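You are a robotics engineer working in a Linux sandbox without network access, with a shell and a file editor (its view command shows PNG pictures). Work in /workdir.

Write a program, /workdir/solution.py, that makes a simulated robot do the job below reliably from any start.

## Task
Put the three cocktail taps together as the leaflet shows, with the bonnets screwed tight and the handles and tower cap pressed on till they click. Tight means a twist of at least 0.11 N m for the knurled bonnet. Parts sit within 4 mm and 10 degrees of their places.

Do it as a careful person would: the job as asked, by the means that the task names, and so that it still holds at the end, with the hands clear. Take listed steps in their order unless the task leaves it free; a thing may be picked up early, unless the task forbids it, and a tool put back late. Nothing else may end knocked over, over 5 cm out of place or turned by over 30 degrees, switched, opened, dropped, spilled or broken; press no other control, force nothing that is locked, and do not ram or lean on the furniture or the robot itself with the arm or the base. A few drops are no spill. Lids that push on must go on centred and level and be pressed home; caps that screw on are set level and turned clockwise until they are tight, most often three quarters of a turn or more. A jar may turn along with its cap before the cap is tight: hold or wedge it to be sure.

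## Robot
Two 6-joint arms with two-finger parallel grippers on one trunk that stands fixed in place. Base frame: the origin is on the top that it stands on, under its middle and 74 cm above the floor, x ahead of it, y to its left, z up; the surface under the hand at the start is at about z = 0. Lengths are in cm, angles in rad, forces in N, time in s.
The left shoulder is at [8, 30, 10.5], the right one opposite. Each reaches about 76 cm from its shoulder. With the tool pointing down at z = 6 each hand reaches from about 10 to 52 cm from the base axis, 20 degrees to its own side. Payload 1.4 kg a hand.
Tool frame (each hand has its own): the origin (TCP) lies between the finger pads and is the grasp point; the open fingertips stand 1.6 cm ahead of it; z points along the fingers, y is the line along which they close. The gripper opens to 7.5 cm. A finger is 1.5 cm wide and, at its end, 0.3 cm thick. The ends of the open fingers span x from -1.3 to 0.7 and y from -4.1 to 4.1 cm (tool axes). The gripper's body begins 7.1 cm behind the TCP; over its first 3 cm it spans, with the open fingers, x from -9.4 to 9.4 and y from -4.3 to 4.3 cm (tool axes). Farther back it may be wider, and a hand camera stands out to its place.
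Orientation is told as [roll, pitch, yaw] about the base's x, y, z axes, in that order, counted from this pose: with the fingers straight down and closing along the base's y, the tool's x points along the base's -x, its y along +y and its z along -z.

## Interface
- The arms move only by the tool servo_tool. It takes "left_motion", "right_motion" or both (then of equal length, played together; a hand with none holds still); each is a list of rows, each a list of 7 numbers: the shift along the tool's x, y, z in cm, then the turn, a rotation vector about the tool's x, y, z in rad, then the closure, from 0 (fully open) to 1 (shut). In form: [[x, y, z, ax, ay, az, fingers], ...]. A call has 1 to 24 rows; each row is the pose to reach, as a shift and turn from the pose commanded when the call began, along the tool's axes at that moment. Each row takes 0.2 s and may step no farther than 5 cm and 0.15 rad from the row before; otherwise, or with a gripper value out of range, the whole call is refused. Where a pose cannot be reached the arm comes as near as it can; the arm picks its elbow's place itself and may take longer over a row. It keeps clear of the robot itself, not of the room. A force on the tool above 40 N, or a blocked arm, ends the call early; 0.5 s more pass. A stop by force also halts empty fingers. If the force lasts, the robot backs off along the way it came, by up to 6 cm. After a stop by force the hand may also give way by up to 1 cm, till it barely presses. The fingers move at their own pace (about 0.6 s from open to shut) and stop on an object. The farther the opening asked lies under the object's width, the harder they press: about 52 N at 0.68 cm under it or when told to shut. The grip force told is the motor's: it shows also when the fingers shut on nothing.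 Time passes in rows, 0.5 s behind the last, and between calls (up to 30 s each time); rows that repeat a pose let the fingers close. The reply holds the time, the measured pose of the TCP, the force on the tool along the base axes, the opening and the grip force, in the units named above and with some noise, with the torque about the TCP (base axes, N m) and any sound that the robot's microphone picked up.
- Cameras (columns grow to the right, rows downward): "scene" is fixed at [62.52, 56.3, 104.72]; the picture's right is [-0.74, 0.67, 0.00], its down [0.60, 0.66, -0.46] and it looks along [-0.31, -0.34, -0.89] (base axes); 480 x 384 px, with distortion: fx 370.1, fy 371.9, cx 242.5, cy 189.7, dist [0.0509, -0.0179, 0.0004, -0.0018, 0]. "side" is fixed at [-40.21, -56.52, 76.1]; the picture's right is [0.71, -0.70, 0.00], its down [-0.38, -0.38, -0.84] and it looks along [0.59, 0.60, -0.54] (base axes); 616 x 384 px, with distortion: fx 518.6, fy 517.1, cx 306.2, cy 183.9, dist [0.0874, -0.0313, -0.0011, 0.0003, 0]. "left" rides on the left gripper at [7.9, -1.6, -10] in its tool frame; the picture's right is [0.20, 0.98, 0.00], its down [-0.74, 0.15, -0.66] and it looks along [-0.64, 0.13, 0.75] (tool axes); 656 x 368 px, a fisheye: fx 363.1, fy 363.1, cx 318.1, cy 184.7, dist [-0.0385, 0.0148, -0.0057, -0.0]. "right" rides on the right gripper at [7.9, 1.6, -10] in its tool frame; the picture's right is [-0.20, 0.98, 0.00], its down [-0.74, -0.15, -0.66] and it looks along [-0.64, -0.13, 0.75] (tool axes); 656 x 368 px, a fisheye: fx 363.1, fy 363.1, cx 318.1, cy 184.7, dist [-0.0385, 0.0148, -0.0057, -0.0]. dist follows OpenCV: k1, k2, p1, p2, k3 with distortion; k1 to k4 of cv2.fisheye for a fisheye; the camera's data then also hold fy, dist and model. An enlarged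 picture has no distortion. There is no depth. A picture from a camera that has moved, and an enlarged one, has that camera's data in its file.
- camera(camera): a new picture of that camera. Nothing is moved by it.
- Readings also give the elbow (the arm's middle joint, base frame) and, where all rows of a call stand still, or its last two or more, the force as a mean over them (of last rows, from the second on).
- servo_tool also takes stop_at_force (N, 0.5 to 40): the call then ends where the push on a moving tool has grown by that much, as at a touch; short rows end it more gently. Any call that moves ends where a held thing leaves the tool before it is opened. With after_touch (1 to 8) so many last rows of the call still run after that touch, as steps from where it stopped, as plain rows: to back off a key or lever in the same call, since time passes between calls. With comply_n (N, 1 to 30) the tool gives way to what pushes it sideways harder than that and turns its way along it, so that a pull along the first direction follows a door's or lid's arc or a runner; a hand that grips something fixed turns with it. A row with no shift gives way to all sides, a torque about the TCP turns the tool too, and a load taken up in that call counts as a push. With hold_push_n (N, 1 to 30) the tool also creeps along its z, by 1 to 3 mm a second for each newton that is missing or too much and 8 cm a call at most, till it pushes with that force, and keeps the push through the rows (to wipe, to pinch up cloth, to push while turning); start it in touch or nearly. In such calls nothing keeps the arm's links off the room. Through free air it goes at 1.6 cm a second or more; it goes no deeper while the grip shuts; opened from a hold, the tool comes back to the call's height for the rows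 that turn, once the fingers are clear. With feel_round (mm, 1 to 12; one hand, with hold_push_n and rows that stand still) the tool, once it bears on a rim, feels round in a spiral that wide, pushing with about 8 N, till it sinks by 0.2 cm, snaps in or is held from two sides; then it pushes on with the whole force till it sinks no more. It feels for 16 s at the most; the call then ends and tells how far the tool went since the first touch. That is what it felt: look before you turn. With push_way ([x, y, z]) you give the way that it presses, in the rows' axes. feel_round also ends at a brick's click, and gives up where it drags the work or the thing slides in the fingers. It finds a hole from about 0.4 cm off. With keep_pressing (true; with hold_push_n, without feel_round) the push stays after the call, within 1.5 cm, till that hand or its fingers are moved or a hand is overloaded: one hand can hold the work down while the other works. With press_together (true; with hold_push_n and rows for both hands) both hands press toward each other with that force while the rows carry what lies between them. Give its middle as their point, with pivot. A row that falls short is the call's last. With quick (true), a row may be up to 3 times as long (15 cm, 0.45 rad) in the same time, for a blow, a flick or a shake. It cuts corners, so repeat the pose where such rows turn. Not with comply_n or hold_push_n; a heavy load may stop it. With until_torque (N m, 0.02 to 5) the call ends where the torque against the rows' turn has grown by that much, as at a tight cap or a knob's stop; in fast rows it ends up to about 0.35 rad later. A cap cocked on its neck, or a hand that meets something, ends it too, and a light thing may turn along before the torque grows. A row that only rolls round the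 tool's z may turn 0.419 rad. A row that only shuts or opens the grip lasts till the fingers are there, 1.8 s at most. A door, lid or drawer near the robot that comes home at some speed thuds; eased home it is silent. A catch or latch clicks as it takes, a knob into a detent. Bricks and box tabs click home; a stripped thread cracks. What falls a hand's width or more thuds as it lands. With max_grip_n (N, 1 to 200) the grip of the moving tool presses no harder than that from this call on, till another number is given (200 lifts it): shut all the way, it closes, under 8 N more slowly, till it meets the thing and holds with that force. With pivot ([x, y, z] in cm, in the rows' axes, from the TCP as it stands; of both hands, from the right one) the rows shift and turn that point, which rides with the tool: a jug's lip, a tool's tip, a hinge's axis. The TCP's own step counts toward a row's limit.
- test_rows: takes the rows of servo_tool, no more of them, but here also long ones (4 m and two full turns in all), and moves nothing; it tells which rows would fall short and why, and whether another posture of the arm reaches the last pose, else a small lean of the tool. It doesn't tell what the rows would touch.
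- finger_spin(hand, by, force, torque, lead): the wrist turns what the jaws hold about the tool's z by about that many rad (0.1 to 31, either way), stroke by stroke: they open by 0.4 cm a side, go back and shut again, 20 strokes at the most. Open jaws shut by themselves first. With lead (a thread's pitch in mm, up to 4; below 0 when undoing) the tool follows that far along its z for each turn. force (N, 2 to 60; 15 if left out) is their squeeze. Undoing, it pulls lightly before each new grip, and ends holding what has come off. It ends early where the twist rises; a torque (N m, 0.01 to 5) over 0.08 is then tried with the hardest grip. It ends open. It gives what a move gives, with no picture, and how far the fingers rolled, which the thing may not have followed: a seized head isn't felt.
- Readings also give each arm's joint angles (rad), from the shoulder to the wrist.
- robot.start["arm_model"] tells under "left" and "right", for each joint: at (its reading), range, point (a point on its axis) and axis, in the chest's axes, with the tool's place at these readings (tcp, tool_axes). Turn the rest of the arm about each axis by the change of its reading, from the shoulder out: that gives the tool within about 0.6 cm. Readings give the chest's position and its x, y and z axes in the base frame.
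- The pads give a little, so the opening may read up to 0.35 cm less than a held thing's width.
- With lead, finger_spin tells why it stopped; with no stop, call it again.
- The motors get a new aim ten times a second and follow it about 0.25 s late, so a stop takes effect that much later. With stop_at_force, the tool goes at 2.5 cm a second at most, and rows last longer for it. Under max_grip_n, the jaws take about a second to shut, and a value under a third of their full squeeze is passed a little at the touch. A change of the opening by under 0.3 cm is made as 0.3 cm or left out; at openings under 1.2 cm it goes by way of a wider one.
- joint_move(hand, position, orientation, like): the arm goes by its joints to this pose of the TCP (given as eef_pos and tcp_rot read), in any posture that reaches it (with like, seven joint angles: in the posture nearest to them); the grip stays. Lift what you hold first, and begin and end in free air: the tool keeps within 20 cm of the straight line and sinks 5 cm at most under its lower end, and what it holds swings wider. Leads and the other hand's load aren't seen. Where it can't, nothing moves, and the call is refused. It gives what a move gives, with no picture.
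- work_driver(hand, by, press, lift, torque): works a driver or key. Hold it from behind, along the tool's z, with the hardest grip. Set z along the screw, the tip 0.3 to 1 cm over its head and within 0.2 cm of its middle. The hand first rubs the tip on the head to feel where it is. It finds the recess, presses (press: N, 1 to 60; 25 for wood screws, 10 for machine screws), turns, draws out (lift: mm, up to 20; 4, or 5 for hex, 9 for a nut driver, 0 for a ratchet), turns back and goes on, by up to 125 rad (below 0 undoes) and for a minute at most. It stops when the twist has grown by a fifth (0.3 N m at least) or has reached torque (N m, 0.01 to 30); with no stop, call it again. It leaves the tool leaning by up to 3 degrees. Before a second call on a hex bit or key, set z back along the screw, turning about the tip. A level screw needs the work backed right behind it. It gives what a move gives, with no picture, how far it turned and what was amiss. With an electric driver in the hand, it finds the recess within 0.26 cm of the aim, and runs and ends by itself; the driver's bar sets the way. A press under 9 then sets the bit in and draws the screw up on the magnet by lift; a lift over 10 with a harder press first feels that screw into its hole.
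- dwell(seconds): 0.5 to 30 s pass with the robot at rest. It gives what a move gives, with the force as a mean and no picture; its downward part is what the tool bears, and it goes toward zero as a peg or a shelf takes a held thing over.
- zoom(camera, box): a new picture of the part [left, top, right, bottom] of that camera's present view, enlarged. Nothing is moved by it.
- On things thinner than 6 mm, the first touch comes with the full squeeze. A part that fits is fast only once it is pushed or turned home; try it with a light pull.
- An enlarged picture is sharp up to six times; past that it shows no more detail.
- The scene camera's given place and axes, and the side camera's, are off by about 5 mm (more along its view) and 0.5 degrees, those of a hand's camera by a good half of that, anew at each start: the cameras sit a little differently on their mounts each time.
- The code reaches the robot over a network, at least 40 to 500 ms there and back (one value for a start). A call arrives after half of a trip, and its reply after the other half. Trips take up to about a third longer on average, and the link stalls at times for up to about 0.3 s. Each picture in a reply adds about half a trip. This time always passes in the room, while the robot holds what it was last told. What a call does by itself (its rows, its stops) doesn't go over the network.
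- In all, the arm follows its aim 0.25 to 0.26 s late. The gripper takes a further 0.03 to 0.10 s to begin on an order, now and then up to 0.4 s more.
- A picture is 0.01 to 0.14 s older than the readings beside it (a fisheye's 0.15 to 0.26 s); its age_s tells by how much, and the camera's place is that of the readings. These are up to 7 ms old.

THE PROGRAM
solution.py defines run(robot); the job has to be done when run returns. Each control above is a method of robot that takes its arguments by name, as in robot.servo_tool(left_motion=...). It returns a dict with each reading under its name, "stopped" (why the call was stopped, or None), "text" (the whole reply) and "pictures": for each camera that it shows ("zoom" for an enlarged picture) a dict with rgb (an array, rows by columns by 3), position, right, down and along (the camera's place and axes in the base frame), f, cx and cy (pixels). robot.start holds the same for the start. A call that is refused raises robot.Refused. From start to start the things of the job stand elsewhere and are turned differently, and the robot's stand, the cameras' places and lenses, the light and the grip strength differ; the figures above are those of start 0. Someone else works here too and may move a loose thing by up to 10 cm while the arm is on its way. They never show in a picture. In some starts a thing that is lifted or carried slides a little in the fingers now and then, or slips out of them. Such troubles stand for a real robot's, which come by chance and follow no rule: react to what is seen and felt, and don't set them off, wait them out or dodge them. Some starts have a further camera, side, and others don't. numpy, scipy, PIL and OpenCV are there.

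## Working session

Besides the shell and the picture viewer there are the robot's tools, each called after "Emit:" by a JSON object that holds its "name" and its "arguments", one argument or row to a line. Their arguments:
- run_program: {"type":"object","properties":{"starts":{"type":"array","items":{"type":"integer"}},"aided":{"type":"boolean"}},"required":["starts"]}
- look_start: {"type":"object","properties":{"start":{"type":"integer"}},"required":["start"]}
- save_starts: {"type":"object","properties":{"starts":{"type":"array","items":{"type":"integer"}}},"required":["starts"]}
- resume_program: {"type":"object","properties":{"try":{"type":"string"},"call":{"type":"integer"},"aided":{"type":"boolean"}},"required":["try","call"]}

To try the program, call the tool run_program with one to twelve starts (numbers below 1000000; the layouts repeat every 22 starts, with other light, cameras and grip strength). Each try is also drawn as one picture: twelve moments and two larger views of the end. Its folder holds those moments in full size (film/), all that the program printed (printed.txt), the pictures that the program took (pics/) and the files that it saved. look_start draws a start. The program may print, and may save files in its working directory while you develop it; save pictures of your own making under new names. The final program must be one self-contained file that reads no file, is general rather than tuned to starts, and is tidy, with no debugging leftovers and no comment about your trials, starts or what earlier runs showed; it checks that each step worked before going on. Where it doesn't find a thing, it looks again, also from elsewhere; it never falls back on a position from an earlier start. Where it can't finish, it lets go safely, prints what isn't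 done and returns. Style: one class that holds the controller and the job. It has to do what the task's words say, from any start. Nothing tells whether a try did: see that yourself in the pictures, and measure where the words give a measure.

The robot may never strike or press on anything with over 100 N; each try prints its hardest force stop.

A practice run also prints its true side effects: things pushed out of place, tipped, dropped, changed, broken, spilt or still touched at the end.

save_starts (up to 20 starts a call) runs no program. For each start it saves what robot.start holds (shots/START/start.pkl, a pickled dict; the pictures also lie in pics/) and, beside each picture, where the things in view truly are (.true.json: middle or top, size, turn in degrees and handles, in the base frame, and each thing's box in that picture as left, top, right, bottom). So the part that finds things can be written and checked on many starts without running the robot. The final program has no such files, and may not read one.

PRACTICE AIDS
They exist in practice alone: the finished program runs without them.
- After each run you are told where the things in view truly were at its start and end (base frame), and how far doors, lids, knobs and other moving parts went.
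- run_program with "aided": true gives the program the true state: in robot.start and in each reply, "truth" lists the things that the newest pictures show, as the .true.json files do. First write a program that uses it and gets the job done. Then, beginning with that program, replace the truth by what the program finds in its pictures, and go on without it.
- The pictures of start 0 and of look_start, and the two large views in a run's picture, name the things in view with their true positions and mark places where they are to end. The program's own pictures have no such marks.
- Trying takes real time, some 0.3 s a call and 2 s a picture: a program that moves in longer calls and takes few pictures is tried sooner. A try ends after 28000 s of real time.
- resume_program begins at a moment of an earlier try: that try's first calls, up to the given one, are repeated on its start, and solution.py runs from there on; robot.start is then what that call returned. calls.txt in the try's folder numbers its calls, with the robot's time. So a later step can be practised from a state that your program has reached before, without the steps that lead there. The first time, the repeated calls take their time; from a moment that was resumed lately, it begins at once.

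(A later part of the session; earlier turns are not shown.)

```bash
cd /workdir && sed -n 1,330p src/f_work.py
```

```text
    # ------------------------------------------------------------ planning

    def in_range(self, arm, poses):
        """Which of some tool poses the arm's joints about allow."""
        q = solve_joints(inv(self.foot(arm, arm.flaws)) @ poses)
        return np.flatnonzero(((q > LIMITS[0] - 0.15) & (q < LIMITS[1] + 0.15)).all(1))

    def freedom(self, arm, poses, width, but, lifts, finesse=12):
        """Rates tool poses by the room about the arm, there and with the hand raised and drawn back."""
        rating, near = np.full(len(poses), -9.0), self.in_range(arm, poses)
        q = self.joints_for(arm, np.array([shift(z=up) @ poses[near] @ shift(z=-back) for up, back in lifts]))
        ok = ((q > LIMITS[0]) & (q < LIMITS[1])).all((0, 2)) & ~near_any(q, arm.barred).any(0)
        if ok.any():
            gap = self.gaps(arm, q[:, ok].reshape(-1, 6), width, but=but, finesse=finesse, alone=True).min(0)
            strain = np.square(2 * (q[0, ok] - LIMITS.mean(0)) / (LIMITS[1] - LIMITS[0])) @ [0.2, 0.2, 0.2, 0, 0.5, 0.4]
            gap = gap.reshape(len(lifts), -1).min(0)
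            rating[near[ok]] = np.where(gap > 0.3, 1 + np.minimum(gap, 2.5) - 0.5 * strain, gap - 0.3)
        return rating

    def grips(self, arm, thing, at, holds, setting=False):
        """For each hold, the rating and the pose of the best way to apply it to a thing at a pose."""
        part = PARTS[thing.kind]
        ats = at[None] if thing.kind in FLAT else alike(thing.kind, at)
        aside = setting and part.aside and at[2, 3] > 0.3
        poses = np.array([ats @ shift(*(part.aside * hold.out + part.depth * Z) * bool(aside)) @ hold.pose
                          for hold in holds])
        openings, ratings = np.array([hold.opening for hold in holds]), np.zeros(poses.shape[:2])
        for opening in np.unique(openings):
            same = openings == opening
            ratings[same] = self.freedom(arm, np.vstack(poses[same]), opening, [thing],
                                         [(0, 0), (part.lift, 0), (2, 3)]).reshape(-1, len(ats))
        if thing.kind in SMALL and at[2, 3] < 3:        # amid other things the fingers want room at their sides
            free = ratings > 0
            sides = [self.freedom(arm, poses[free], width, [thing], [(0.6, 0)], 0.75)
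                     for width in (holds[0].opening, holds[0].width)]
            ratings[free] *= np.where(np.min(sides, 0) > 0, 1, 0.3)
        return ratings.max(1), poses[np.arange(len(holds)), ratings.argmax(1)]

    def clear_spots(self, thing, rests):
        """Free places on the table where a thing can be laid in any of these ways."""
        others = [other for other in self.things if other is not thing]
        spots = apply(self.stand, [(x, y, 0) for x in (22, 32, 42) for y in range(-48, 49, 12)]) * [1, 1, 0]
        places = [shift(*spot) @ turn(2, a * DEG) @ rest for spot in spots for rest in rests
                  for a in ((0,) if is_round(thing.kind, rest) else range(0, 360, 90))]
        around = [np.vstack([apply(place, HULLS[thing.kind]) + 3 * way for way in (X, -X, Y, -Y, 0 * X)])
                  for place in places]
        return [place for place, points in zip(places, around)
                if (points[:, :2] > TABLE[0] + 3).all() and not self.occupied(points, others).any()]

    def raised_spots(self, thing):
        """Free places on the rack for a small upright thing. There a hand can take it from a flatter angle."""
        if thing.kind not in SMALL or thing.pose[2, 2] < 0.7:
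            return []
        places = [rack.pose @ shift(x, y, TOPS["rack"]) for rack in self.things if rack.kind == "rack"
                  for x, y in product((-5.5, -2.8, 2.8, 5.5), (-8.5, -3.5, 3.5, 8.5))]
        return [place for place in places
                if distance(apply(place, HULLS[thing.kind]) + 0.6 * Z, self.solids([thing])).min() > 0.5]

    def stations(self, thing):
        """Free places where a thing can be set down to be taken anew."""
        rests = RESTS[thing.kind][:2 if thing.pose[2, 2] < 0.7 else 1]
        if thing.kind in ("cap", "bonnet") and thing.pose[2, 2] < -0.7:
            rests = [shift(z=0.6) @ toppled(SHAPES[thing.kind], 98 * DEG)]
        if thing.kind not in BADGES:
            return self.clear_spots(thing, rests) + self.raised_spots(thing)
        return self.clear_spots(thing, rests[1:]) + [
            place @ turn(2, a * DEG) for _, place in STEPS[3] for a in (0, 180)
            if all(other.lost or norm(other.pose[:3, 3] - place[:3, 3]) > 2 for other in self.things)]

    def plan(self, thing, goal):
        """The arm, the hold and the place for a thing's next move: its goal, or else a station on the way."""
        holds = PARTS[thing.kind].holds + (PARTS[thing.kind].rescue if thing.pose[2, 2] < 0.7 else [])
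        either_way = thing.kind in FLAT or thing.kind in BADGES and thing.tumbled
        places = [goal, goal @ turn(2, np.pi)] if either_way else [goal]
        goals = len(places)

        def rate(at, setting=False):
            return np.array([self.grips(arm, thing, at, holds, setting)[0] for arm in self.arms])

        def worth(take, put):
            least = np.minimum(take, put)
            return np.where(least > 0, least + 0.1 * np.maximum(take, put) - [hold.cost for hold in holds], -99)

        take, tables = rate(thing.pose), np.array([rate(place, True) for place in places])
        if worth(take, tables).max() < 1.2 and min(take.max(), tables.max()) > 0:
            places += self.stations(thing)
            tables = np.array([*tables, *map(rate, places[goals:])])
        onward = np.where(np.arange(len(places)) < goals, 99.0, -99.0)
        links = np.array([worth(table, tables).max((1, 2)) for table in tables])
        for _ in range(3):
            onward = np.maximum(onward, np.minimum(links, onward).max(1) - 1.2)
        values = np.minimum(worth(take, tables) - 1.2 * (onward < 99)[:, None, None], onward[:, None, None])
        values += 0.01 * worth(take, tables) - np.array(
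            [0.4 * abs(heading(inv(thing.pose) @ place)) * (thing.kind in FLAT) for place in places])[:, None, None]
        n, i, j = np.unravel_index(values.argmax(), values.shape)
        return Record(value=values.max(), thing=thing, arm=self.arms[i], hold=holds[j], place=places[n],
                      final=n < goals)

    # ------------------------------------------------------------ taking things

    def on_tower(self, thing):
        return not thing.lost and (thing.kind == "tower" or thing.placed or thing.pose[2, 3] > 10)

    def reach_for(self, arm, thing, pose, opening):
        """Brings the open hand near a pose at a thing and looks at it. Gives the pose as it then should be."""
        hold = inv(thing.pose) @ pose
        self.use(arm)
        self.open_to(arm, opening)
        arm.drift = np.eye(4)
        self.travel(arm, self.joints_for(arm, shift(z=2) @ pose @ shift(z=-3)))
        if self.on_tower(thing):
            self.sight_place(arm, pose[:3, 3])
            found = thing.placed or self.sight_on_tower(arm, thing)
        else:
            seen = self.inspect(arm, thing, 1.5, pose[:3, 3] if PARTS[thing.kind].aside else None, True)
            found, thing.pose = seen.sure, seen.pose if seen.sure else thing.pose
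        if not found:
            thing.lost, thing.fell, thing.placed = True, thing.fell or self.on_tower(thing), False
            raise Setback("the %s is not where it was" % thing.kind)
        return thing.pose @ hold

    def fetch(self, arm, thing, hold):
        part = PARTS[thing.kind]
        pose = self.grips(arm, thing, thing.pose, [hold])[1][0]
        thing.pose = pose @ inv(hold.pose)
        pose = self.reach_for(arm, thing, pose, hold.opening)
        thing.lost = True
        arm.barred.append(self.joints_for(arm, pose))       # till this grip has proved good
        self.approach(arm, pose, (1.8, 0.6) if hold.low else (1.8, 0.6, 0), 0.08)
        if hold.low and self.slide(arm, shift(z=-0.6) @ pose, step=0.2, stop_at_force=8):
            self.slide(arm, shift(z=0.1) @ self.tool(arm))
        if norm((self.tool(arm) - pose)[:3, 3]) > 0.7:
            self.withdraw(arm)
            raise Setback("the %s hand does not get down to the %s" % (arm.name, thing.kind))
        thing.grip, thing.hold = inv(self.tool(arm)) @ thing.pose, hold
        self.grasp(arm, hold.width, part.squeeze)
        arm.held, thing.lost, thing.placed = thing, False, False
        pose = self.tool(arm)
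        stop = self.slide(arm, shift(z=part.lift) @ pose, step=0.5, stop_at_force=22)
        if stop and ("out of reach" not in stop or (self.tool(arm) - pose)[2, 3] < part.lift - 1.6):
            self.slide(arm, pose, step=0.5, stop_at_force=10)
            arm.held, thing.lost, thing.fell = None, True, True
            raise Setback("the %s did not come up" % thing.kind)
        arm.barred.pop()

    def approach(self, arm, pose, heights, tolerance):
        """Comes down on a pose in stages, each of which takes out what the joints' friction left over."""
        if not self.within_limits(self.joints_for(arm, shift(z=heights[-1]) @ pose)):
            arm.barred.append(self.joints(arm))
            raise Setback("a pose is out of the %s arm's reach" % arm.name)
        for height in heights:
            if self.slide(arm, shift(z=height) @ pose, step=0.5, stop_at_force=14):
                height = self.tool(arm)[2, 3] - pose[2, 3] + 0.2
                if height > heights[-1] + 0.9 and arm.held is None:
                    arm.barred.append(self.joints_for(arm, shift(z=heights[-1]) @ pose))
                    self.withdraw(arm)
                    raise Setback("something is in the %s hand's way" % arm.name)
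                self.slide(arm, shift(z=height) @ pose)
                break
        pose = shift(z=height) @ pose
        for _ in range(3):
            off = (self.tool(arm) - pose)[:3, 3]
            if norm(off * [1, 1, 0.4]) < tolerance or norm(off) > 0.5:
                return
            self.slide(arm, shift(z=np.clip(off[2], -0.1, 0.1)) @ pose)

    def grasp(self, arm, width, squeeze):
        arm.squeeze = 0.0
        self.play(arm, [arm.read] * 3, max_grip_n=squeeze)
        if not self.holds_width(arm, width):
            raise Setback("the fingers closed on %.1f cm, not on %.1f cm" % (self.reply[arm.name + "_width"], width))

    def holds_width(self, arm, width):
        return -min(0.45, width / 2) < self.reply[arm.name + "_width"] - width < 0.25

    # ------------------------------------------------------------ placing things

    def measure_grip(self, arm, roll=24):
        """Finds from a picture how a thing lies in the hand, where it may have slid down.
        Gives whether it shows."""
        thing = arm.held
        lo, hi = BOUNDS[thing.kind]
        for _ in range(2):
            pose = self.pose_of(thing)
            view = self.look(arm, apply(pose, (lo + hi) / 2), norm(hi - lo) / 2 + 0.3, [thing])
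            poses = [shift(z=-sunk) @ pose for sunk in np.arange(0, hi[2] / 3, 0.5)]
            seen = track(SHAPES[thing.kind], poses, view, 0.4, [0.2, 0.1, 0.2, 0.03, 0.04, 0.02],
                         inv(thing.grip) @ shift(z=1), roll=roll * self.shows_face(thing, view.pose))
            if seen.match < 0.4:
                return False
            if seen.share < 0.4:        # too little of it shows to tell how far off it is
                before, now = middle_of(thing.kind, pose), middle_of(thing.kind, seen.pose)
                ray = aimed(before, view.pose[:3, 3])[:3, 2]
                seen.pose = shift(*ray * (ray @ (before - now))) @ seen.pose
            thing.grip = inv(self.tool(arm)) @ seen.pose
            if norm((seen.pose - pose)[:3, 3]) < 0.4:
                break
        return True

    def shows_face(self, thing, eye):
        """Whether a camera has a thing before it in its full width, not a badge's edge."""
        pose = self.pose_of(thing)
        ray = aimed(middle_of(thing.kind, pose), eye[:3, 3])[:3, 2]
        return thing.kind not in BADGES or abs(ray @ pose[:3, 0]) > 0.3

    def sight_place(self, arm, point, but=None):
        """Takes out the arm's error near a point of the tower, from how its camera shows the tower there."""
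        marks = self.things[:1] + [thing for thing in self.things[1:] if self.on_tower(thing) and thing is not but
                                   and thing is not arm.held and (thing.done if point[2] > 10 else thing.kind in FLAT)]
        view = self.look(arm, point, 10 if point[2] > 10 else 20, marks)
        for reach in (0.8, 2) if point[2] > 10 else (0.8,):
            seen = track(joined(*[(thing.pose, SHAPES[thing.kind]) for thing in marks]), [np.eye(4)], view, reach,
                         [0.4 * reach] * 3 + [0.012 if point[2] > 10 else 0.005] * 3, shift(*point))
            if seen.match > 0.55:
                arm.drift = inv(seen.pose) @ arm.drift
                return
        if point[2] > 10:
            raise Setback("the tower does not show as it should")

    def sight_on_tower(self, arm, thing):
        """Finds just how a small thing sits on the tower. Gives whether it is about where it should be."""
        lo, hi = BOUNDS[thing.kind]
        middle = shift(*(lo + hi) / 2)
        view = self.look(arm, (thing.pose @ middle)[:3, 3], norm(hi - lo) / 2 + 2.5, [thing])
        for reach in (0.35, 1.5) if thing.kind in BADGES else (0.35,):
            seen = max((track(SHAPES[thing.kind], [shift(z=z) @ thing.pose], view, reach,
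                              [0.4 * reach, 0.4 * reach, 0.3, 0.04, 0.04, 0.01], middle, level=True)
                        for z in np.arange(-3, 8) * 0.15),
                       key=lambda seen: seen.match - 0.08 * abs((seen.pose - thing.pose)[2, 3]))
            bare = thing.kind == "bush" and seen.pose[2, 3] < NECK_Z - 0.3      # a bare neck looks like a bush
            if seen.match > 0.53 and not bare:
                thing.pose = seen.pose
                return True
        return False

    def face(self, thing, before=None):
        """Brings the camera of a free hand to where it shows most of a thing, away from where a camera was before.
        Gives its arm."""
        points = apply(thing.pose, HULLS[thing.kind])
        points, solids, options = points[::1 + len(points) // 40], self.solids([thing]), []
        for far, arm in product((32, 44, 56), self.arms):
            if arm is self.arms[0] and len(options) > 4:
                break
            own = moved(inv(arm.eye), fingers(7.5).solids)
            for q, eye in zip(*self.viewpoints(arm, points.mean(0), far - 12, far, alone=True)):
                view = Record(pose=eye, f=arm.lens["f"], middle=np.array([340, 170]), size=(680, 340),
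                              screens=solids + moved(eye, own))
                steep = min((eye[2, 3] - points[:, 2].mean()) / norm(eye[:3, 3] - points.mean(0)), 0.8)
                anew = 0 if before is None else min(norm(aimed(points.mean(0), before)[:3, 2]
                                                         - aimed(points.mean(0), eye[:3, 3])[:3, 2]), 0.5)
                options.append((shows(view, points).mean() + 0.7 * steep + anew + self.shows_face(thing, eye)
                                + self.random.uniform(0, 0.05) - norm((q - self.joints(arm)) * LEVERS) / 500, arm, q))
        if not options:
            raise Setback("no hand's camera gets to face the %s" % thing.kind)
        _, arm, q = max(options, key=lambda option: option[0])
        self.go_and_look(arm, q)
        return arm

    def sight_long(self, thing, goal):
        """Finds how the tray or the grate lies: on the rim of its place, with one side on that, or in its place.
        Gives whether it is in its place."""
        arm, rim = self.face(thing), PARTS[thing.kind].depth
        flat = levelled(thing.pose, goal[2, 3])
        poses = [flat] + [shift(z=rim) @ flat @ turn(2, a * DEG) for a in range(-12, 13, 3)]
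        for out, a in product((X, -X, Y, -Y), (-3, 0, 3)):
            overhang = max((flat[:3, 3] - goal[:3, 3]) @ flat[:3, :3] @ out, 0)
            poses.append(propped(thing.kind, flat @ turn(2, a * DEG), out, rim, overhang))
        self.sight_place(arm, goal[:3, 3], thing)
        view = self.look(arm, flat[:3, 3] + Z, 16, [thing])
        s, pivot = SHAPES[thing.kind], shift(z=1.5)
        seen = track(s, poses, view, 1.5, [0.5, 0.5, 0.03, 0.003, 0.006, 0.04], pivot, level=True)
        home = fit(s, goal, [view], [0.1, 0.1, 0.01, 0.001, 0.001, 0.01], (3, 2, 1.2, 0.9), pivot)
        if home.match > max(PROOF[thing.kind][0] - 0.03, seen.match - 0.045):
            thing.pose = home.pose
            return True
        if seen.match < PROOF[thing.kind][0] - 0.04:
            thing.lost, thing.fell, thing.placed = True, True, False
            raise Setback("the %s does not show where it was put" % thing.kind)
        thing.pose = seen.pose
        return False

    def put(self, arm, place):
        """Carries the held thing to a place, sets it there and lets go."""
        thing = arm.held
        part = PARTS[thing.kind]
        place = self.grips(arm, thing, place, [thing.hold], True)[1][0] @ inv(thing.hold.pose)
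        pose = place @ inv(thing.grip)
        self.use(arm)
        self.travel(arm, self.joints_for(arm, shift(z=part.lift) @ pose))
        if place[2, 3] > 10:
            self.insert(arm, place)
        else:
            if thing.kind != "tray":
                self.measure_grip(arm)
            if part.aside and place[2, 3] > 0.3:
                self.sight_place(arm, pose[:3, 3])
            pose = place @ inv(thing.grip)
            self.approach(arm, pose, (1.5, 0.5, 0.25), 0.08)
            self.slide(arm, shift(z=-0.25) @ pose, step=0.25, stop_at_force=8)
        self.release(arm, place)

    def set_aside(self, arm):
        """Sets the held thing down on a free spot, upright if that can be."""
        thing = arm.held
        hold = altered(thing.hold, pose=inv(thing.grip))
        places = self.clear_spots(thing, RESTS[thing.kind][:2]) + self.raised_spots(thing)
        for up in (0, 0.8, 1.6):        # where the fingers stand out under it, it is let go that much above the spot
            options = [(min(rating, 2) + (pose @ thing.grip)[2, 2], pose) for place in places
                       for rating, pose in zip(*self.grips(arm, thing, shift(z=up) @ place, [hold])) if rating > 0]
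            if options:
                break
        else:
            raise Setback("there is no room to set the %s down" % thing.kind)
        pose = max(options, key=lambda option: option[0])[1]
        self.use(arm)
        self.travel(arm, self.joints_for(arm, shift(z=3) @ pose))
        self.slide(arm, shift(z=-0.3) @ pose, step=0.3, stop_at_force=10)
        self.release(arm, pose @ thing.grip)
        thing.lost = True

    def insert(self, arm, place):
        """Lowers the held thing into or onto its place. If it stays on a rim, it is tried nearer and farther."""
        thing = arm.held
        depth, snug, lift = PARTS[thing.kind].depth, PARTS[thing.kind].snug, PARTS[thing.kind].lift
        for farther in (0, 0.15, -0.15, 0.3, -0.3):
            if not self.measure_grip(arm):
                raise Setback("the %s does not show in the hand" % thing.kind)
            self.slide(arm, shift(z=depth + 0.8) @ place @ inv(thing.grip), step=0.4)
            self.sight_place(arm, place[:3, 3] + Z * depth)
```

```bash
cd /workdir && sed -n 331,600p src/f_work.py; cat devrun.py x6.py
```

```text
            pose = place @ inv(thing.grip)
            pose = shift(*farther * pose[:2, 2] / norm(pose[:2, 2])) @ pose
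            self.approach(arm, pose, sorted({depth + 0.5, snug + 0.5, snug + 0.25})[::-1], 0.06)
            self.lower(arm, pose)
            self.measure_grip(arm, 0)
            off = (self.pose_of(thing) - place)[:3, 3]
            if norm(off[:2]) < 0.6 and off[2] < 0.55:
                return
            self.slide(arm, shift(*(self.tool(arm) - pose)[:2, 3], lift) @ pose, step=0.4)
        arm.barred.append(self.joints_for(arm, pose))
        raise Setback("the %s does not go in" % thing.kind)

    def lower(self, arm, pose):
        """Lowers the held thing till it bears. Where that is too early, it feels round for the hole."""
        self.slide(arm, shift(z=-0.3) @ pose, step=0.25, stop_at_force=10)
        height = self.tool(arm)[2, 3] - pose[2, 3]
        if height > 0.45:
            k = np.linspace(0, 1, 23)
            spiral = 0.4 * np.minimum(k / 0.6, (1 - k) / 0.3).clip(0, 1) * np.exp(6j * np.pi * k)
            self.follow(arm, np.array([shift(p.real, p.imag, height - 0.5) @ pose for p in spiral]))
            self.slide(arm, shift(z=-0.3) @ pose, step=0.25, stop_at_force=10)

    def press_home(self, thing):
        """Presses on a thing's top with the shut fingers, harder and harder, till it clicks.
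        The soft joints are aimed beyond their places by just so much that the push is straight down."""
        top = apply(thing.pose, Z * (BOUNDS[thing.kind][1, 2] - 0.5))
        prod = self.prod(thing, self.touches(top, -Z, 75 if thing.kind == "handle" else 20), 0 * Z)
        if prod.value < -9:
            raise Setback("no finger gets at the %s to press it" % thing.kind)
        arm = prod.arm
        pose = self.reach_for(arm, thing, prod.begin, 0)
        self.approach(arm, pose, (0, -0.4), 0.1)
        aim = slack = self.joints(arm)
        per_newton = give(aim)
        for force in range(0, 32, 4):
            height = self.tool(arm)[2, 3] - pose[2, 3]
            if self.clicked() or height < -1.3 - 0.1 * force:
                break
            last, aim = aim, aim + 4 * per_newton + self.joints_for(arm, shift(z=height) @ pose) - self.joints(arm)
            if self.shift_aim(arm, last, aim):
                slack = aim
                break
        self.shift_aim(arm, aim, slack)
        self.withdraw(arm)
        if not self.clicked():
            raise Setback("the %s did not click" % thing.kind)

    def shift_aim(self, arm, old, new):
        """Moves the posture that the arm aims for, wherever it stands itself."""
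        return self.play(arm, [*arm.read @ inv(chain(old)[6]) @ chain(spaced([old, new], 0.8))[6]])

    def clicked(self):
        return any("snap" in sound or "click" in sound for sound in self.sounds)

    def release(self, arm, pose):
        thing, arm.held = arm.held, None
        thing.pose = pose
        thing.lost = thing.fell = pose[2, 2] < 0.7
        self.open_to(arm, thing.hold.opening)
        self.withdraw(arm)

    def withdraw(self, arm):
        self.slide(arm, shift(z=2) @ self.tool(arm) @ shift(z=-3))

    # ------------------------------------------------------------ pushing the tray and the grate home

    def push_home(self, thing, goal):
        """Prods the tray or the grate till it sinks into its place. Where it lies beside that, it is lined up first."""
        part = PARTS[thing.kind]
        half = BOUNDS[thing.kind][1] - 0.5
        for _ in range(10):
            goal = max(alike(thing.kind, goal), key=lambda M: M[:3, 0] @ thing.pose[:3, 0])
            if self.sight_long(thing, goal):
                return
            error = untwist(inv(levelled(thing.pose, 0)) @ levelled(goal, 0))[[0, 1, 5]] * [1, 1, GYRATION]
            height, slopes = thing.pose[2, 3] - goal[2, 3], thing.pose[2, :2] * half[:2]
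            if height + np.abs(slopes).sum() < 0.4 and norm(error[:2]) < 0.28:
                return
            lateral = error * (np.abs(error) < max(np.abs(error[:2]).max(), 1.5))
            errors = [lateral] * int(height - np.abs(slopes).sum() > 0.3 and norm(lateral) > 0.12) + [error]
            downhill = np.r_[-0.3 * np.clip(2 * slopes / part.depth, -1, 1), 0]
            if not any(self.nudge(thing, error + downhill) for error in errors):
                break
        thing.placed = False
        raise Setback("the %s does not settle in its place" % thing.kind)

    def nudge(self, thing, error):
        """Pushes a flat thing at that of its faces which takes out most of an error (x, y, turn * GYRATION).
        Gives whether a finger got at one."""
        faces = PARTS[thing.kind].faces
        effects = np.array([np.r_[way[:2], np.cross(spot, way)[2] / GYRATION] for spot, way in faces])
        gains = effects @ error / norm(effects, axis=1)
        best = Record(value=-99)
        for i in np.argsort(-gains):
            worth = 12 * gains[i] / gains.max()
            if gains[i] > 0.4 * gains.max() and worth + 3 > best.value:
                spot, way, _ = pushes(thing.kind, thing.pose)[i]
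                prod = self.prod(thing, self.touches(spot, way), effects[i] @ error * way)
                prod.value, prod.effect = prod.value + worth, effects[i] * gains[i] / norm(effects[i])
                best = max(best, prod, key=lambda prod: prod.value)
        if best.value > 0:
            self.push(thing, best, 8)
            thing.pose = thing.pose @ shift(*best.effect[:2]) @ turn(2, best.effect[2] / GYRATION)
        return best.value > 0

    def push(self, thing, prod, force):
        """Moves a thing with the shut fingers: from its side, with some force at most, or pressing on its top."""
        arm = prod.arm
        begin = self.reach_for(arm, thing, prod.begin, 0)
        self.approach(arm, begin, (2.0, 0), 0.15)
        if prod.way[2]:
            self.slide(arm, shift(z=-1) @ begin, step=0.25, stop_at_force=force)
            q = self.joints_for(arm, line(self.tool(arm), shift(*prod.move) @ self.tool(arm)))
            pressed = [p + 5 * give(p) for p in q]
            self.play(arm, chain(np.vstack([spaced([q[0], pressed[0]], 0.6)[1:], [pressed[0]] * 4,
                                            spaced([*pressed, q[-1]], 0.6)]))[6])
        else:
            for _ in range(2):
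                if self.slide(arm, shift(*0.6 * prod.way + prod.move) @ begin, step=0.3, stop_at_force=force):
                    break
        self.slide(arm, shift(*-(0.3 + prod.way[2] ** 2) * prod.way) @ self.tool(arm))
        self.withdraw(arm)

    def pushed_on(self, thing, start, ways, arm, tried, count=4):
        """The new poses, nearest to an arm and in the open, to which one more push takes a thing from the ends
        of some ways of pushes. Spots at which it has not left its start so far count less."""
        kind, solids = thing.kind, self.solids([thing]) + self.room
        foot = self.foot(arm, arm.flaws)[:2, 3]

        def gap(pose):
            return min(distance(apply(pose, HULLS[kind]) + 0.3 * Z, solids).min(), 0)

        def promise(pose):
            headroom = distance(middle_of(kind, pose) + np.outer((3, 7, 11), Z), solids).clip(0, 7).mean()
            return headroom - max(abs(norm(apply(pose, HULLS[kind])[:, :2] - foot, axis=1).min() - 35), 10)

        options, further = [], []
        for way in ways:
            for number, (spot, press, towards) in enumerate(pushes(kind, way.pose)):
                idle = sum(shove.number == number and norm((shove.pose - start)[:3, 3]) < 1.5 for shove in thing.shoves)
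                touch = Record(way=way, spot=spot, press=press, number=number, idle=idle, prods=None)
                for toward in towards:
                    passed = islice(pushed(kind, way.pose, spot, toward), 8 if press[2] else 6 if kind in FLAT else 4)
                    free = list(takewhile(lambda pose, least=gap(way.pose) - 0.1: gap(pose) > least, passed))
                    options += [(promise(pose) - 6 * max(idle - 1, 0), pose, touch, 3 * n * toward)
                                for n, pose in enumerate(free[1::2], 1)]
        for worth, pose, touch, move in sorted(options, key=lambda option: -option[0]):
            key, thing.pose = (arm.name, *(pose[:2] * [5, 5, 5, 0.4]).round().ravel()), touch.way.pose
            if len(further) < 3 * count and key not in tried:
                touch.prods = touch.prods or self.touches(touch.spot, touch.press, 45 if touch.press[2] else 15)
                prod = self.prod(thing, touch.prods, move)
                if prod.value > -9:
                    tried.add(key)
                    further.append(Record(
                        pose=pose, promise=worth, ease=min(touch.way.ease, prod.value + touch.press[2] - touch.idle),
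                        first=touch.way.first or altered(prod, number=touch.number, pose=start, after=pose)))
        return sorted(further, key=lambda way: -way.promise - way.ease)[:count]

    def shove(self, thing, goal):
        """Makes the first of some pushes that take a thing from where no hand can grasp it to where one can."""
        start, tried = thing.pose, set()
        searches, best = [[Record(pose=start, first=None, ease=3)]] * 2, Record(value=-99)
        for _ in range(8):
            searches = [self.pushed_on(thing, start, ways, arm, tried) for arm, ways in zip(self.arms, searches)]
            for way in sum(searches, []):
                thing.pose = way.pose
                way.value = self.plan(thing, goal).value + 2 * way.ease + self.random.random()
                best = max(best, way, key=lambda way: way.value)
            if best.value > -9:
                break
        thing.pose = start
        if best.value > -9:
            thing.shoves.append(best.first)
            self.push(thing, best.first, 20)
            thing.pose = best.first.after
        thing.lost = thing.fell = True
        if best.value < -9:
            raise Setback("no arm can carry the %s to its place" % thing.kind)

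    def touches(self, spot, way, best=15):
        """For each arm, the free tool poses from which the shut fingers can press on a spot, rated by their
        room and by how near they are to the best tilt. Where they are scarce, they are sought more finely."""
        for step in (15, 6):
            tilt, yaw, roll = np.mgrid[-20:90:step * 2 / 3, 0:360:step, -60:61:step].reshape(3, -1)
            poses, found = shift(*spot) @ pointing(tilt, yaw) @ turn(0, roll * DEG) @ shift(z=-1.5), []
            for arm in self.arms:
                some = self.in_range(arm, poses)
                some = some[::1 + len(some) // 900]
                begin, above = touching(poses[some], spot - 0.6 * way, way)
                free = self.freedom(arm, begin, 0, [], [(0, 0), (2.5, 0), (2, 3)])
                cost, ok = above + (np.abs(tilt - best) + np.abs(roll))[some] / 60, free > 0
                found.append(Record(arm=arm, way=way, begin=begin[ok], free=free[ok], cost=cost[ok]))
            if sum(len(touch.free) for touch in found) > 3:
                break
        return found

    def prod(self, thing, touches, move):
        """The best of some touches for moving a thing along."""
        best = Record(value=-99)
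        for touch in touches:
            free = touch.free.copy()
            for part in np.linspace(move, 0 * move, 1 + int(norm(move) / 2.5 + 0.9)):
                poses = shift(*0.6 * touch.way + part) @ touch.begin[free > 0]
                room = self.freedom(touch.arm, poses, 0, [thing], [(0, 0), (2, 3)])
                free[free > 0] = np.minimum(free[free > 0], room)
            prods = [Record(value=free[i] - touch.cost[i], arm=touch.arm, begin=touch.begin[i], way=touch.way,
                            move=move) for i in np.flatnonzero(free > 0)]
            best = max([best, *prods], key=lambda prod: prod.value)
        return best

    # ------------------------------------------------------------ screwing

    def choose_stroke(self, thing):
        """The arm, the hold and the tool poses, a step apart, of a long clockwise stroke on a thing."""
        options = []
        for arm, hold in product(self.arms, PARTS[thing.kind].holds):
            poses = shift(*thing.pose[:3, 3]) @ turn(2, -np.arange(-24, 48) * STROKE_STEP) @ hold.pose
            free = self.freedom(arm, poses, hold.opening, [thing], [(0, 0), (-THREAD, 0), (2, 3)]) > 1.6
            ends = np.flatnonzero(np.diff(np.r_[False, free, False])).reshape(-1, 2)
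            options += [(min(b - a, 21) - 4 * hold.cost + (b - a) / 10, arm, hold, poses[a:b])
                        for a, b in ends if b - a > 4]
        if not options:
            raise Setback("no arm can turn the %s" % thing.kind)
        _, arm, hold, poses = max(options, key=lambda option: option[0])
        spare = max(len(poses) - 21, 0) // 2
        return arm, hold, poses[spare:spare + 21]

    def follow(self, arm, poses, **options):
        """Moves the tool through poses in the world, once the fingers are where they should be."""
        return self.play(arm, [arm.read, *chain(self.joints_for(arm, poses))[6]], **options)

    def stroke(self, arm, poses, axis):
        """Turns the gripped bonnet through these tool poses. Gives how many it got through, and whether it is tight."""
        stop = self.follow(arm, poses[[*range(1, len(poses)), -1]], hold_push_n=3, until_torque=0.15,
                           push_way=[*map(float, -self.tool(arm)[2, :3])])
        steps = norm(untwist(inv(poses) @ self.tool(arm))[:, 3:], axis=1).argmin()
        if "torque" not in str(stop) or steps > len(poses) - 3:
            return steps, False
        self.follow(arm, axis @ turn(2, -np.array([3, 6, 9, 12, 12]) * DEG) @ inv(axis) @ self.tool(arm))
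        return steps, True

    def screw(self, thing, goal):
        """Turns a bonnet down till two strokes running find it tight.
        The light grip slips before the thread can strip."""
        arm, hold, poses = self.choose_stroke(thing)
        self.reach_for(arm, thing, poses[0], hold.opening)
        self.approach(arm, poses[0], (1.5, 0), 0.1)
        turned = firm = 0
        while firm < 2 and turned < 5 * 360 * DEG:
            self.grasp(arm, hold.width, 25)
            steps, tight = self.stroke(arm, poses, shift(*goal[:3, 3]))
            firm = tight * (1 + firm * (steps < 3))
            turned += STROKE_STEP * max(steps, 2)
            poses = shift(z=-THREAD * steps * STROKE_STEP / (TURNS * 360 * DEG)) @ poses
            arm.width, arm.squeeze = hold.opening, None
            if self.follow(arm, shift(z=0.6) @ poses[[steps, *range(steps, -1, -1), 0]], stop_at_force=25):
                self.withdraw(arm)
                raise Setback("the %s hand met something as it turned back" % arm.name)
            self.approach(arm, poses[0], (0,), 0.15)
        self.withdraw(arm)
        thing.pose = shift(z=-THREAD) @ goal
        if firm < 2:
            raise Setback("the bonnet does not get tight")
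        if turned < 0.8 * TURNS * 360 * DEG:        # tight so soon, it may sit askew on its thread
            self.sight_place(arm, goal[:3, 3])
            if not self.sight_on_tower(arm, thing) or thing.pose[2, 3] > goal[2, 3] - THREAD / 2:
                raise Setback("the bonnet did not go down")

import pickle,time,traceback
np.set_printoptions(suppress=True,precision=2,linewidth=200)
class Proxy:
    def __init__(s,r): s.r=r; s.start=r.start; s.Refused=r.Refused; s.log=[]; s.n=0
    def __getattr__(s,name):
        def f(**kw):
            r=getattr(s.r,name)(**kw); s.n+=1
            s.log.append((s.n,name,kw,{k:v for k,v in r.items() if k!='pictures'})); return r
        return f
_fit=fit; FITS=[]
def fit(s,M,views,*a,**k):
    r=_fit(s,M,views,*a,**k)
    FITS.append(dict(n=getattr(views[0],'n',None),s=s,M0=M,M=r.pose,match=r.match,count=r.count,C=views[0].pose.copy(),screens=views[0].screens,who=sys._getframe(1).f_code.co_name)); return r
_track=track
def track(s,poses,view,*a,**k):
    n=len(FITS); r=_track(s,poses,view,*a,**k); del FITS[n:]; who=sys._getframe(1).f_code.co_name
    if who=='<genexpr>': return r
    FITS.append(dict(n=getattr(view,'n',None),s=s,M0=poses[0],M=r.pose,match=r.match,count=r.count,C=view.pose.copy(),screens=view.screens,who=who))
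    M0=poses[0]@a[2]; M=r.pose@a[2]
    if DEV and who not in('inspect','<genexpr>'): DEV[0].say(who,'match',r.match,r.count,'sh',r.share,'moved mm',((M[:3,3]-M0[:3,3])*10).round(1),'deg',(untwist(M@inv(M0))[3:]/DEG).round(1))
    return r
import sys
DEV=[]; STATE=None
class Dev(TapAssembly):
    def __init__(s,robot):
        s.px=Proxy(robot); s.out=open('log.txt','w'); s.snaps=[]; s.t0=time.time()
        if STATE:
            import glob
            f=glob.glob('/workdir/runs/%s*/state_%d.pkl'%STATE)[0]
            s.doubts=[]; vars(s).update(pickle.load(open(f,'rb'))); [(vars(t).setdefault('searches',0),vars(t).setdefault('move',None)) for t in s.things]; s.robot=s.px; s.px.n=STATE[1]; s.call('dwell',seconds=.5)
        else: super().__init__(s.px)
    def truth(s,name):
        T=[t for t in next(e[3]['truth'] for e in s.px.log[::-1] if e[3].get('truth')) if name in t['name']]
        return [(s.stand@shift(*t['centre'][:2],t['foot_top_z'][0])@turn(2,(t['yaw']+90)*DEG),t) for t in T]
    drop=False; carrying=None
    def travel(s,arm,goal):
        s.carrying=arm if arm.held else None
        try: super().travel(arm,goal)
        finally: s.carrying=None
    def shove(s,thing,goal):
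        t=time.time(); s.say('SHOVE',thing.kind,thing.pose[:3,3]); super().shove(thing,goal); s.say('shoved',thing.pose[:3,3],heading(thing.pose)/DEG,round(time.time()-t),*s.tr(thing))
    def find_again(s,thing):
        t=time.time(); s.say('FIND',thing.kind)
        try: super().find_again(thing)
        finally: s.say('FOUND' if not thing.lost else 'NOTFOUND',thing.kind,round(time.time()-t),*(() if thing.pose is None else (apply(inv(s.stand),middle_of(thing.kind,thing.pose)),'tilt',np.arccos(thing.pose[2,2])/DEG,*s.tr(thing))))
    def call(s,name,**kw):
        if s.drop and s.carrying and name=='servo_tool':
            arm=s.carrying; key=arm.name+'_motion'; s.drop=False; rows=kw[key]
            k=int(s.random.integers(4,10) if s.random.random()<.75 else s.random.integers(4,max(len(rows)-2,5))); rows=[list(r) for r in rows[:k]]
            for r in rows[-2:]: r[6]=max(0.,1-(arm.held.hold.width+1.5)/7.5)
            super().call(name,**{key:rows}); s.say('DROP',arm.held.kind,k,s.pose_of(arm.held)[:3,3]); kw={key:[[0.]*6+[1.]]*5}
        r=super().call(name,**kw)
        if name!='zoom':
            r['text']=r['text'].replace('the force on the tool changed by as much as was asked','FORCE').replace("; the commanded pose now lies on the row's line, as far along as the tool got",'')
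            x=[l for l in r['text'].split('\n') if not l.startswith(('left_','right_','chest','t:','head','stops so')) and 'joints allow' not in l]
            if x: s.say('   >',{k:v for k,v in kw.items() if 'motion' not in k and k!='push_way'},x)
        return r
    def off(s,arm,pose,tag=''):
        T=s.tool(arm); s.say(tag,'off mm',((T[:3,3]-pose[:3,3])*10).round(1),'deg',(untwist(T@inv(pose))[3:]/DEG).round(1),'F',s.reply[arm.name+'_wrist_force'],'T',s.reply[arm.name+'_ft_torque'],'w',s.reply[arm.name+'_width'],s.reply[arm.name+'_gripper_force'])
    def approach(s,arm,pose,heights,tolerance):
        super().approach(arm,pose,heights,tolerance)
        if len(heights)>1: s.off(arm,shift(z=heights[-1])@pose,'approach')
    def say(s,*a):
        print(f"[{s.px.n} {s.reply['t']:.0f}s]",*[np.round(x,2) if isinstance(x,(float,np.floating)) else x for x in a],file=s.out); s.out.flush()
    def snap(s,arm,point,half):
        v=super().snap(arm,point,half); v.n=s.px.n
        s.snaps.append(dict(n=v.n,hand=arm.name,joints=v.joints,eye=arm.eye,flaws=arm.flaws,stand=s.stand,held=arm.held and (arm.held.kind,arm.held.grip))); return v
    def zoom(s,*a):
        v=super().zoom(*a); v.n=s.px.n; return v
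    def inspect(s,camera,thing,*a):
        r=super().inspect(camera,thing,*a); s.say('INSPECT',thing.kind,camera.name,'sure' if r.sure else 'no','match',r.match,'paint',r.paint,'share',r.share,'own',r.own,'n',r.count,'at',r.pose[:3,3],heading(r.pose)/DEG,'tilt',np.arccos(r.pose[2,2])/DEG); return r
    def tr(s,thing):
        T=next((e[3]['truth'] for e in s.px.log[::-1] if e[3].get('truth')),[]); p=apply(inv(s.stand)@s.pose_of(thing),BOUNDS[thing.kind].mean(0))
        T=[t for t in T if NAMES[next(k for k in NAMES if k in t['name'])]==thing.kind]
        if T: t=min(T,key=lambda t:norm(t['centre']-p)); return 'true',t['centre'],t['foot_top_z'],t['yaw'],t['tilt']
        return ('?',)
    def follow_rack(s,rack):
        a=rack.pose; super().follow_rack(rack)
        if rack.pose is not a: s.say('RACK moved',(rack.pose-a)[:3,3],heading(inv(a)@rack.pose)/DEG)
    def lower(s,arm,pose):
        s.say('  room',s.freedom(arm,pose[None],arm.held.hold.width,[],[(0,0)],1)[0]); return super().lower(arm,pose)
    def fetch(s,arm,thing,hold):
        s.say('fetch',thing.kind,arm.name,'tilt',np.arccos(-hold.pose[2,2])/DEG,'w',hold.width,hold.out); super().fetch(arm,thing,hold); s.off(arm,s.tool(arm),'lifted')
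    def release(s,arm,pose):
        t=arm.held; s.off(arm,pose@inv(t.grip),'release'); s.say('   ',*s.tr(t)); super().release(arm,pose)
    def press_home(s,thing):
        s.pressing=thing
        try: super().press_home(thing)
        finally: s.pressing=None; s.say('pressed',*s.tr(thing))
    def slide(s,arm,goal,*a,**k):
        r=super().slide(arm,goal,*a,**k)
        if k.get('stop_at_force',99)<=10 and arm.held: s.off(arm,goal,'  low'); s.say('       ',*s.tr(arm.held))
        return r
    def shift_aim(s,arm,old,new):
        r=super().shift_aim(arm,old,new); s.say('   push',s.tool(arm)[:3,3],s.tool(arm)[:3,2],s.reply[arm.name+'_wrist_force'],*s.tr(s.pressing)); return r
    def sight_place(s,arm,*a):
        super().sight_place(arm,*a)
        if arm.held and arm.held.kind not in FLAT: s.say('CROSS',arm.held.kind,arm.name,'hand',apply(inv(s.stand)@s.pose_of(arm.held),BOUNDS[arm.held.kind].mean(0)),'z',s.tool(arm)[:2,2],*s.tr(arm.held))
    def stroke(s,arm,poses,axis):
        r=super().stroke(arm,poses,axis); s.say('   stroke',len(poses),r,s.reply[arm.name+'_ft_torque'],*s.tr(Record(kind='bonnet',pose=shift(*s.tool(arm)[:3,3])))); return r
    def reach_for(s,arm,thing,pose,opening):
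        if opening==0: s.say('  prod',arm.name,apply(pose,1.5*Z),'z',pose[:3,2])
        return super().reach_for(arm,thing,pose,opening)
    def route(s,arm,a,b):
        t=time.time(); p=super().route(arm,a,b); L=norm(np.diff(p,axis=0)*LEVERS,axis=1).sum(); D=norm((b-a)*LEVERS)
        if arm.held:
            P=s.frames(arm,spaced(p,3))[6]@arm.held.grip; s.say('carry',arm.held.kind,round(D),round(L),'top',P[:,2,3].max(),'tilt',np.arccos(P[:,2,2].min())/DEG,'cpu',round(time.time()-t,1))
        elif L>D+50 or time.time()-t>8: s.say('detour',arm.name,round(D),round(L),len(p),round(time.time()-t,1))
        return p
    def nudge(s,thing,goal):
        a=thing.pose.copy(); s.say('nudge',goal); r=super().nudge(thing,goal); s.say('nudged',r,(thing.pose-a)[:3,3],heading(inv(a)@thing.pose)/DEG); return r
    def sight_long(s,thing,goal):
        r=super().sight_long(thing,goal); s.say('SEEN',thing.kind,r,thing.pose[:3,3],'up',thing.pose[:2,2]/DEG,'yaw',heading(thing.pose)/DEG,*s.tr(thing)); return r
    def sight_on_tower(s,arm,thing):
        r=super().sight_on_tower(arm,thing); s.say('SEEN',thing.kind,r,thing.pose[:3,3],(untwist(thing.pose)[3:]/DEG).round(1),'tilt',np.arccos(thing.pose[2,2])/DEG,*s.tr(thing)); return r
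    def scan(s,view,thing,count):
        r=super().scan(view,thing,count); s.say('SCAN' if thing.fell else 'scan',view.n,view.camera.name,thing.kind,len(r)); return r
    def report(s,e):
        if type(e) is not RuntimeError: s.say(traceback.format_exc())
        s.say('SETBACK',e,*(s.tr(s.piece) if s.piece else ())); print(s.px.n,e); s.checkpoint('setback')
    def learn(s,arm,view,seen,truly,doubt):
        super().learn(arm,view,seen,truly,doubt); s.say('learn',arm.name,seen.match,untwist(inv(truly)@seen.pose)*np.r_[1,1,1,[1/DEG]*3])
    def dump(s):
        arms=[{k:v for k,v in vars(a).items() if k!='lens'} for a in s.arms]
        pickle.dump(dict(log=s.px.log,fits=FITS,snaps=s.snaps,arms=arms,stand=s.stand,things=s.things),open('log.pkl','wb'))
    def checkpoint(s,tag):
        st={k:v for k,v in vars(s).items() if k not in('robot','px','out','snaps','t0','reply','persist')}
        pickle.dump(st,open(f'state_{s.px.n}.pkl','wb')); s.say('checkpoint',tag,round(time.time()-s.t0))
def run(robot):
    d=Dev(robot); DEV.append(d)
    try: experiment(d)
    except Exception: d.say(traceback.format_exc()); print(traceback.format_exc()[-600:])
    d.dump(); print('calls',d.px.n,'real',round(time.time()-d.t0))
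NAMES={'drip tray':'tray','drip grate':'grate','negroni':'red','spritz':'orange','mojito':'green','lever':'lever','bush':'bush','bonnet':'bonnet','handle':'handle','cap':'cap'}
def tower_truth(d,zmin=15):
    T=next(e[3]['truth'] for e in d.px.log[::-1] if e[3].get('truth'))
    d.say('TRUTH',[(t['name'].split()[-1],t['centre'],t['foot_top_z'],t['yaw'],t['tilt']) for t in T if t['centre'][2]>zmin])
def pick_of(d,kind,i=0): return [t for t in d.things if t.kind==kind and t.pose[2,3]<10][i]
def carry(d,thing,goal):
    arm,hold=d.choose_grip(thing,goal); d.say(thing.kind,arm.name,np.arccos(-hold[2,2])/DEG)
    d.fetch(arm,thing,hold); d.off(arm,d.tool(arm),'lifted'); d.checkpoint('held')
    pose=d.hover(arm,goal); d.checkpoint('over'); return arm,pose
def experiment(d):
    if not STATE: assert d.persist(d.get_ready,3) and d.persist(d.survey,4); d.checkpoint('ready')
    def go(n):
        for step in STEPS:
            step=[(k,g) for k,g in step if any(k==k2 and norm((g-g2)[:3,3])<1 for k2,g2 in d.todo)]
            for kind,goal in (d.best_order(step) if len(step)>1 else step):
                d.say('STEP',kind,goal[:3,3]); d.mount(kind,goal); d.checkpoint('done '+kind)
    d.persist(go,1); d.persist(d.stand_back,4); print('LEFT',[k for k,g in d.todo])
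```

```bash
cd /workdir && cat > unused.py <<'EOF'
import ast,collections,re
src=open('solution.py').read(); tree=ast.parse(src)
words=collections.Counter(re.findall(r'[A-Za-z_]\w*',src))
for n in ast.walk(tree):
    if isinstance(n,(ast.FunctionDef,ast.ClassDef)) and words[n.name]<2: print('def',n.name)
    if isinstance(n,(ast.Import,ast.ImportFrom)):
        for a in n.names:
            if words[a.asname or a.name]<2: print('import',a.name)
    if isinstance(n,ast.Name) and isinstance(n.ctx,ast.Store) and words[n.id]<2: print('name',n.id)
for f in ast.walk(tree):
    if isinstance(f,ast.FunctionDef):
        st={n.id for n in ast.walk(f) if isinstance(n,ast.Name) and isinstance(n.ctx,ast.Store)}|{a.arg for a in f.args.args}
        ld={n.id for n in ast.walk(f) if isinstance(n,ast.Name) and isinstance(n.ctx,ast.Load)}
        u=st-ld-{'_','self'}
        if u: print(f.name,u)
EOF
python3 unused.py; cp solution.py old/solution_048.py; cp -r src old/src_048
```

```text
def __init__
outlooks {'n'}
survey {'attempt'}
assemble {'attempt'}
```

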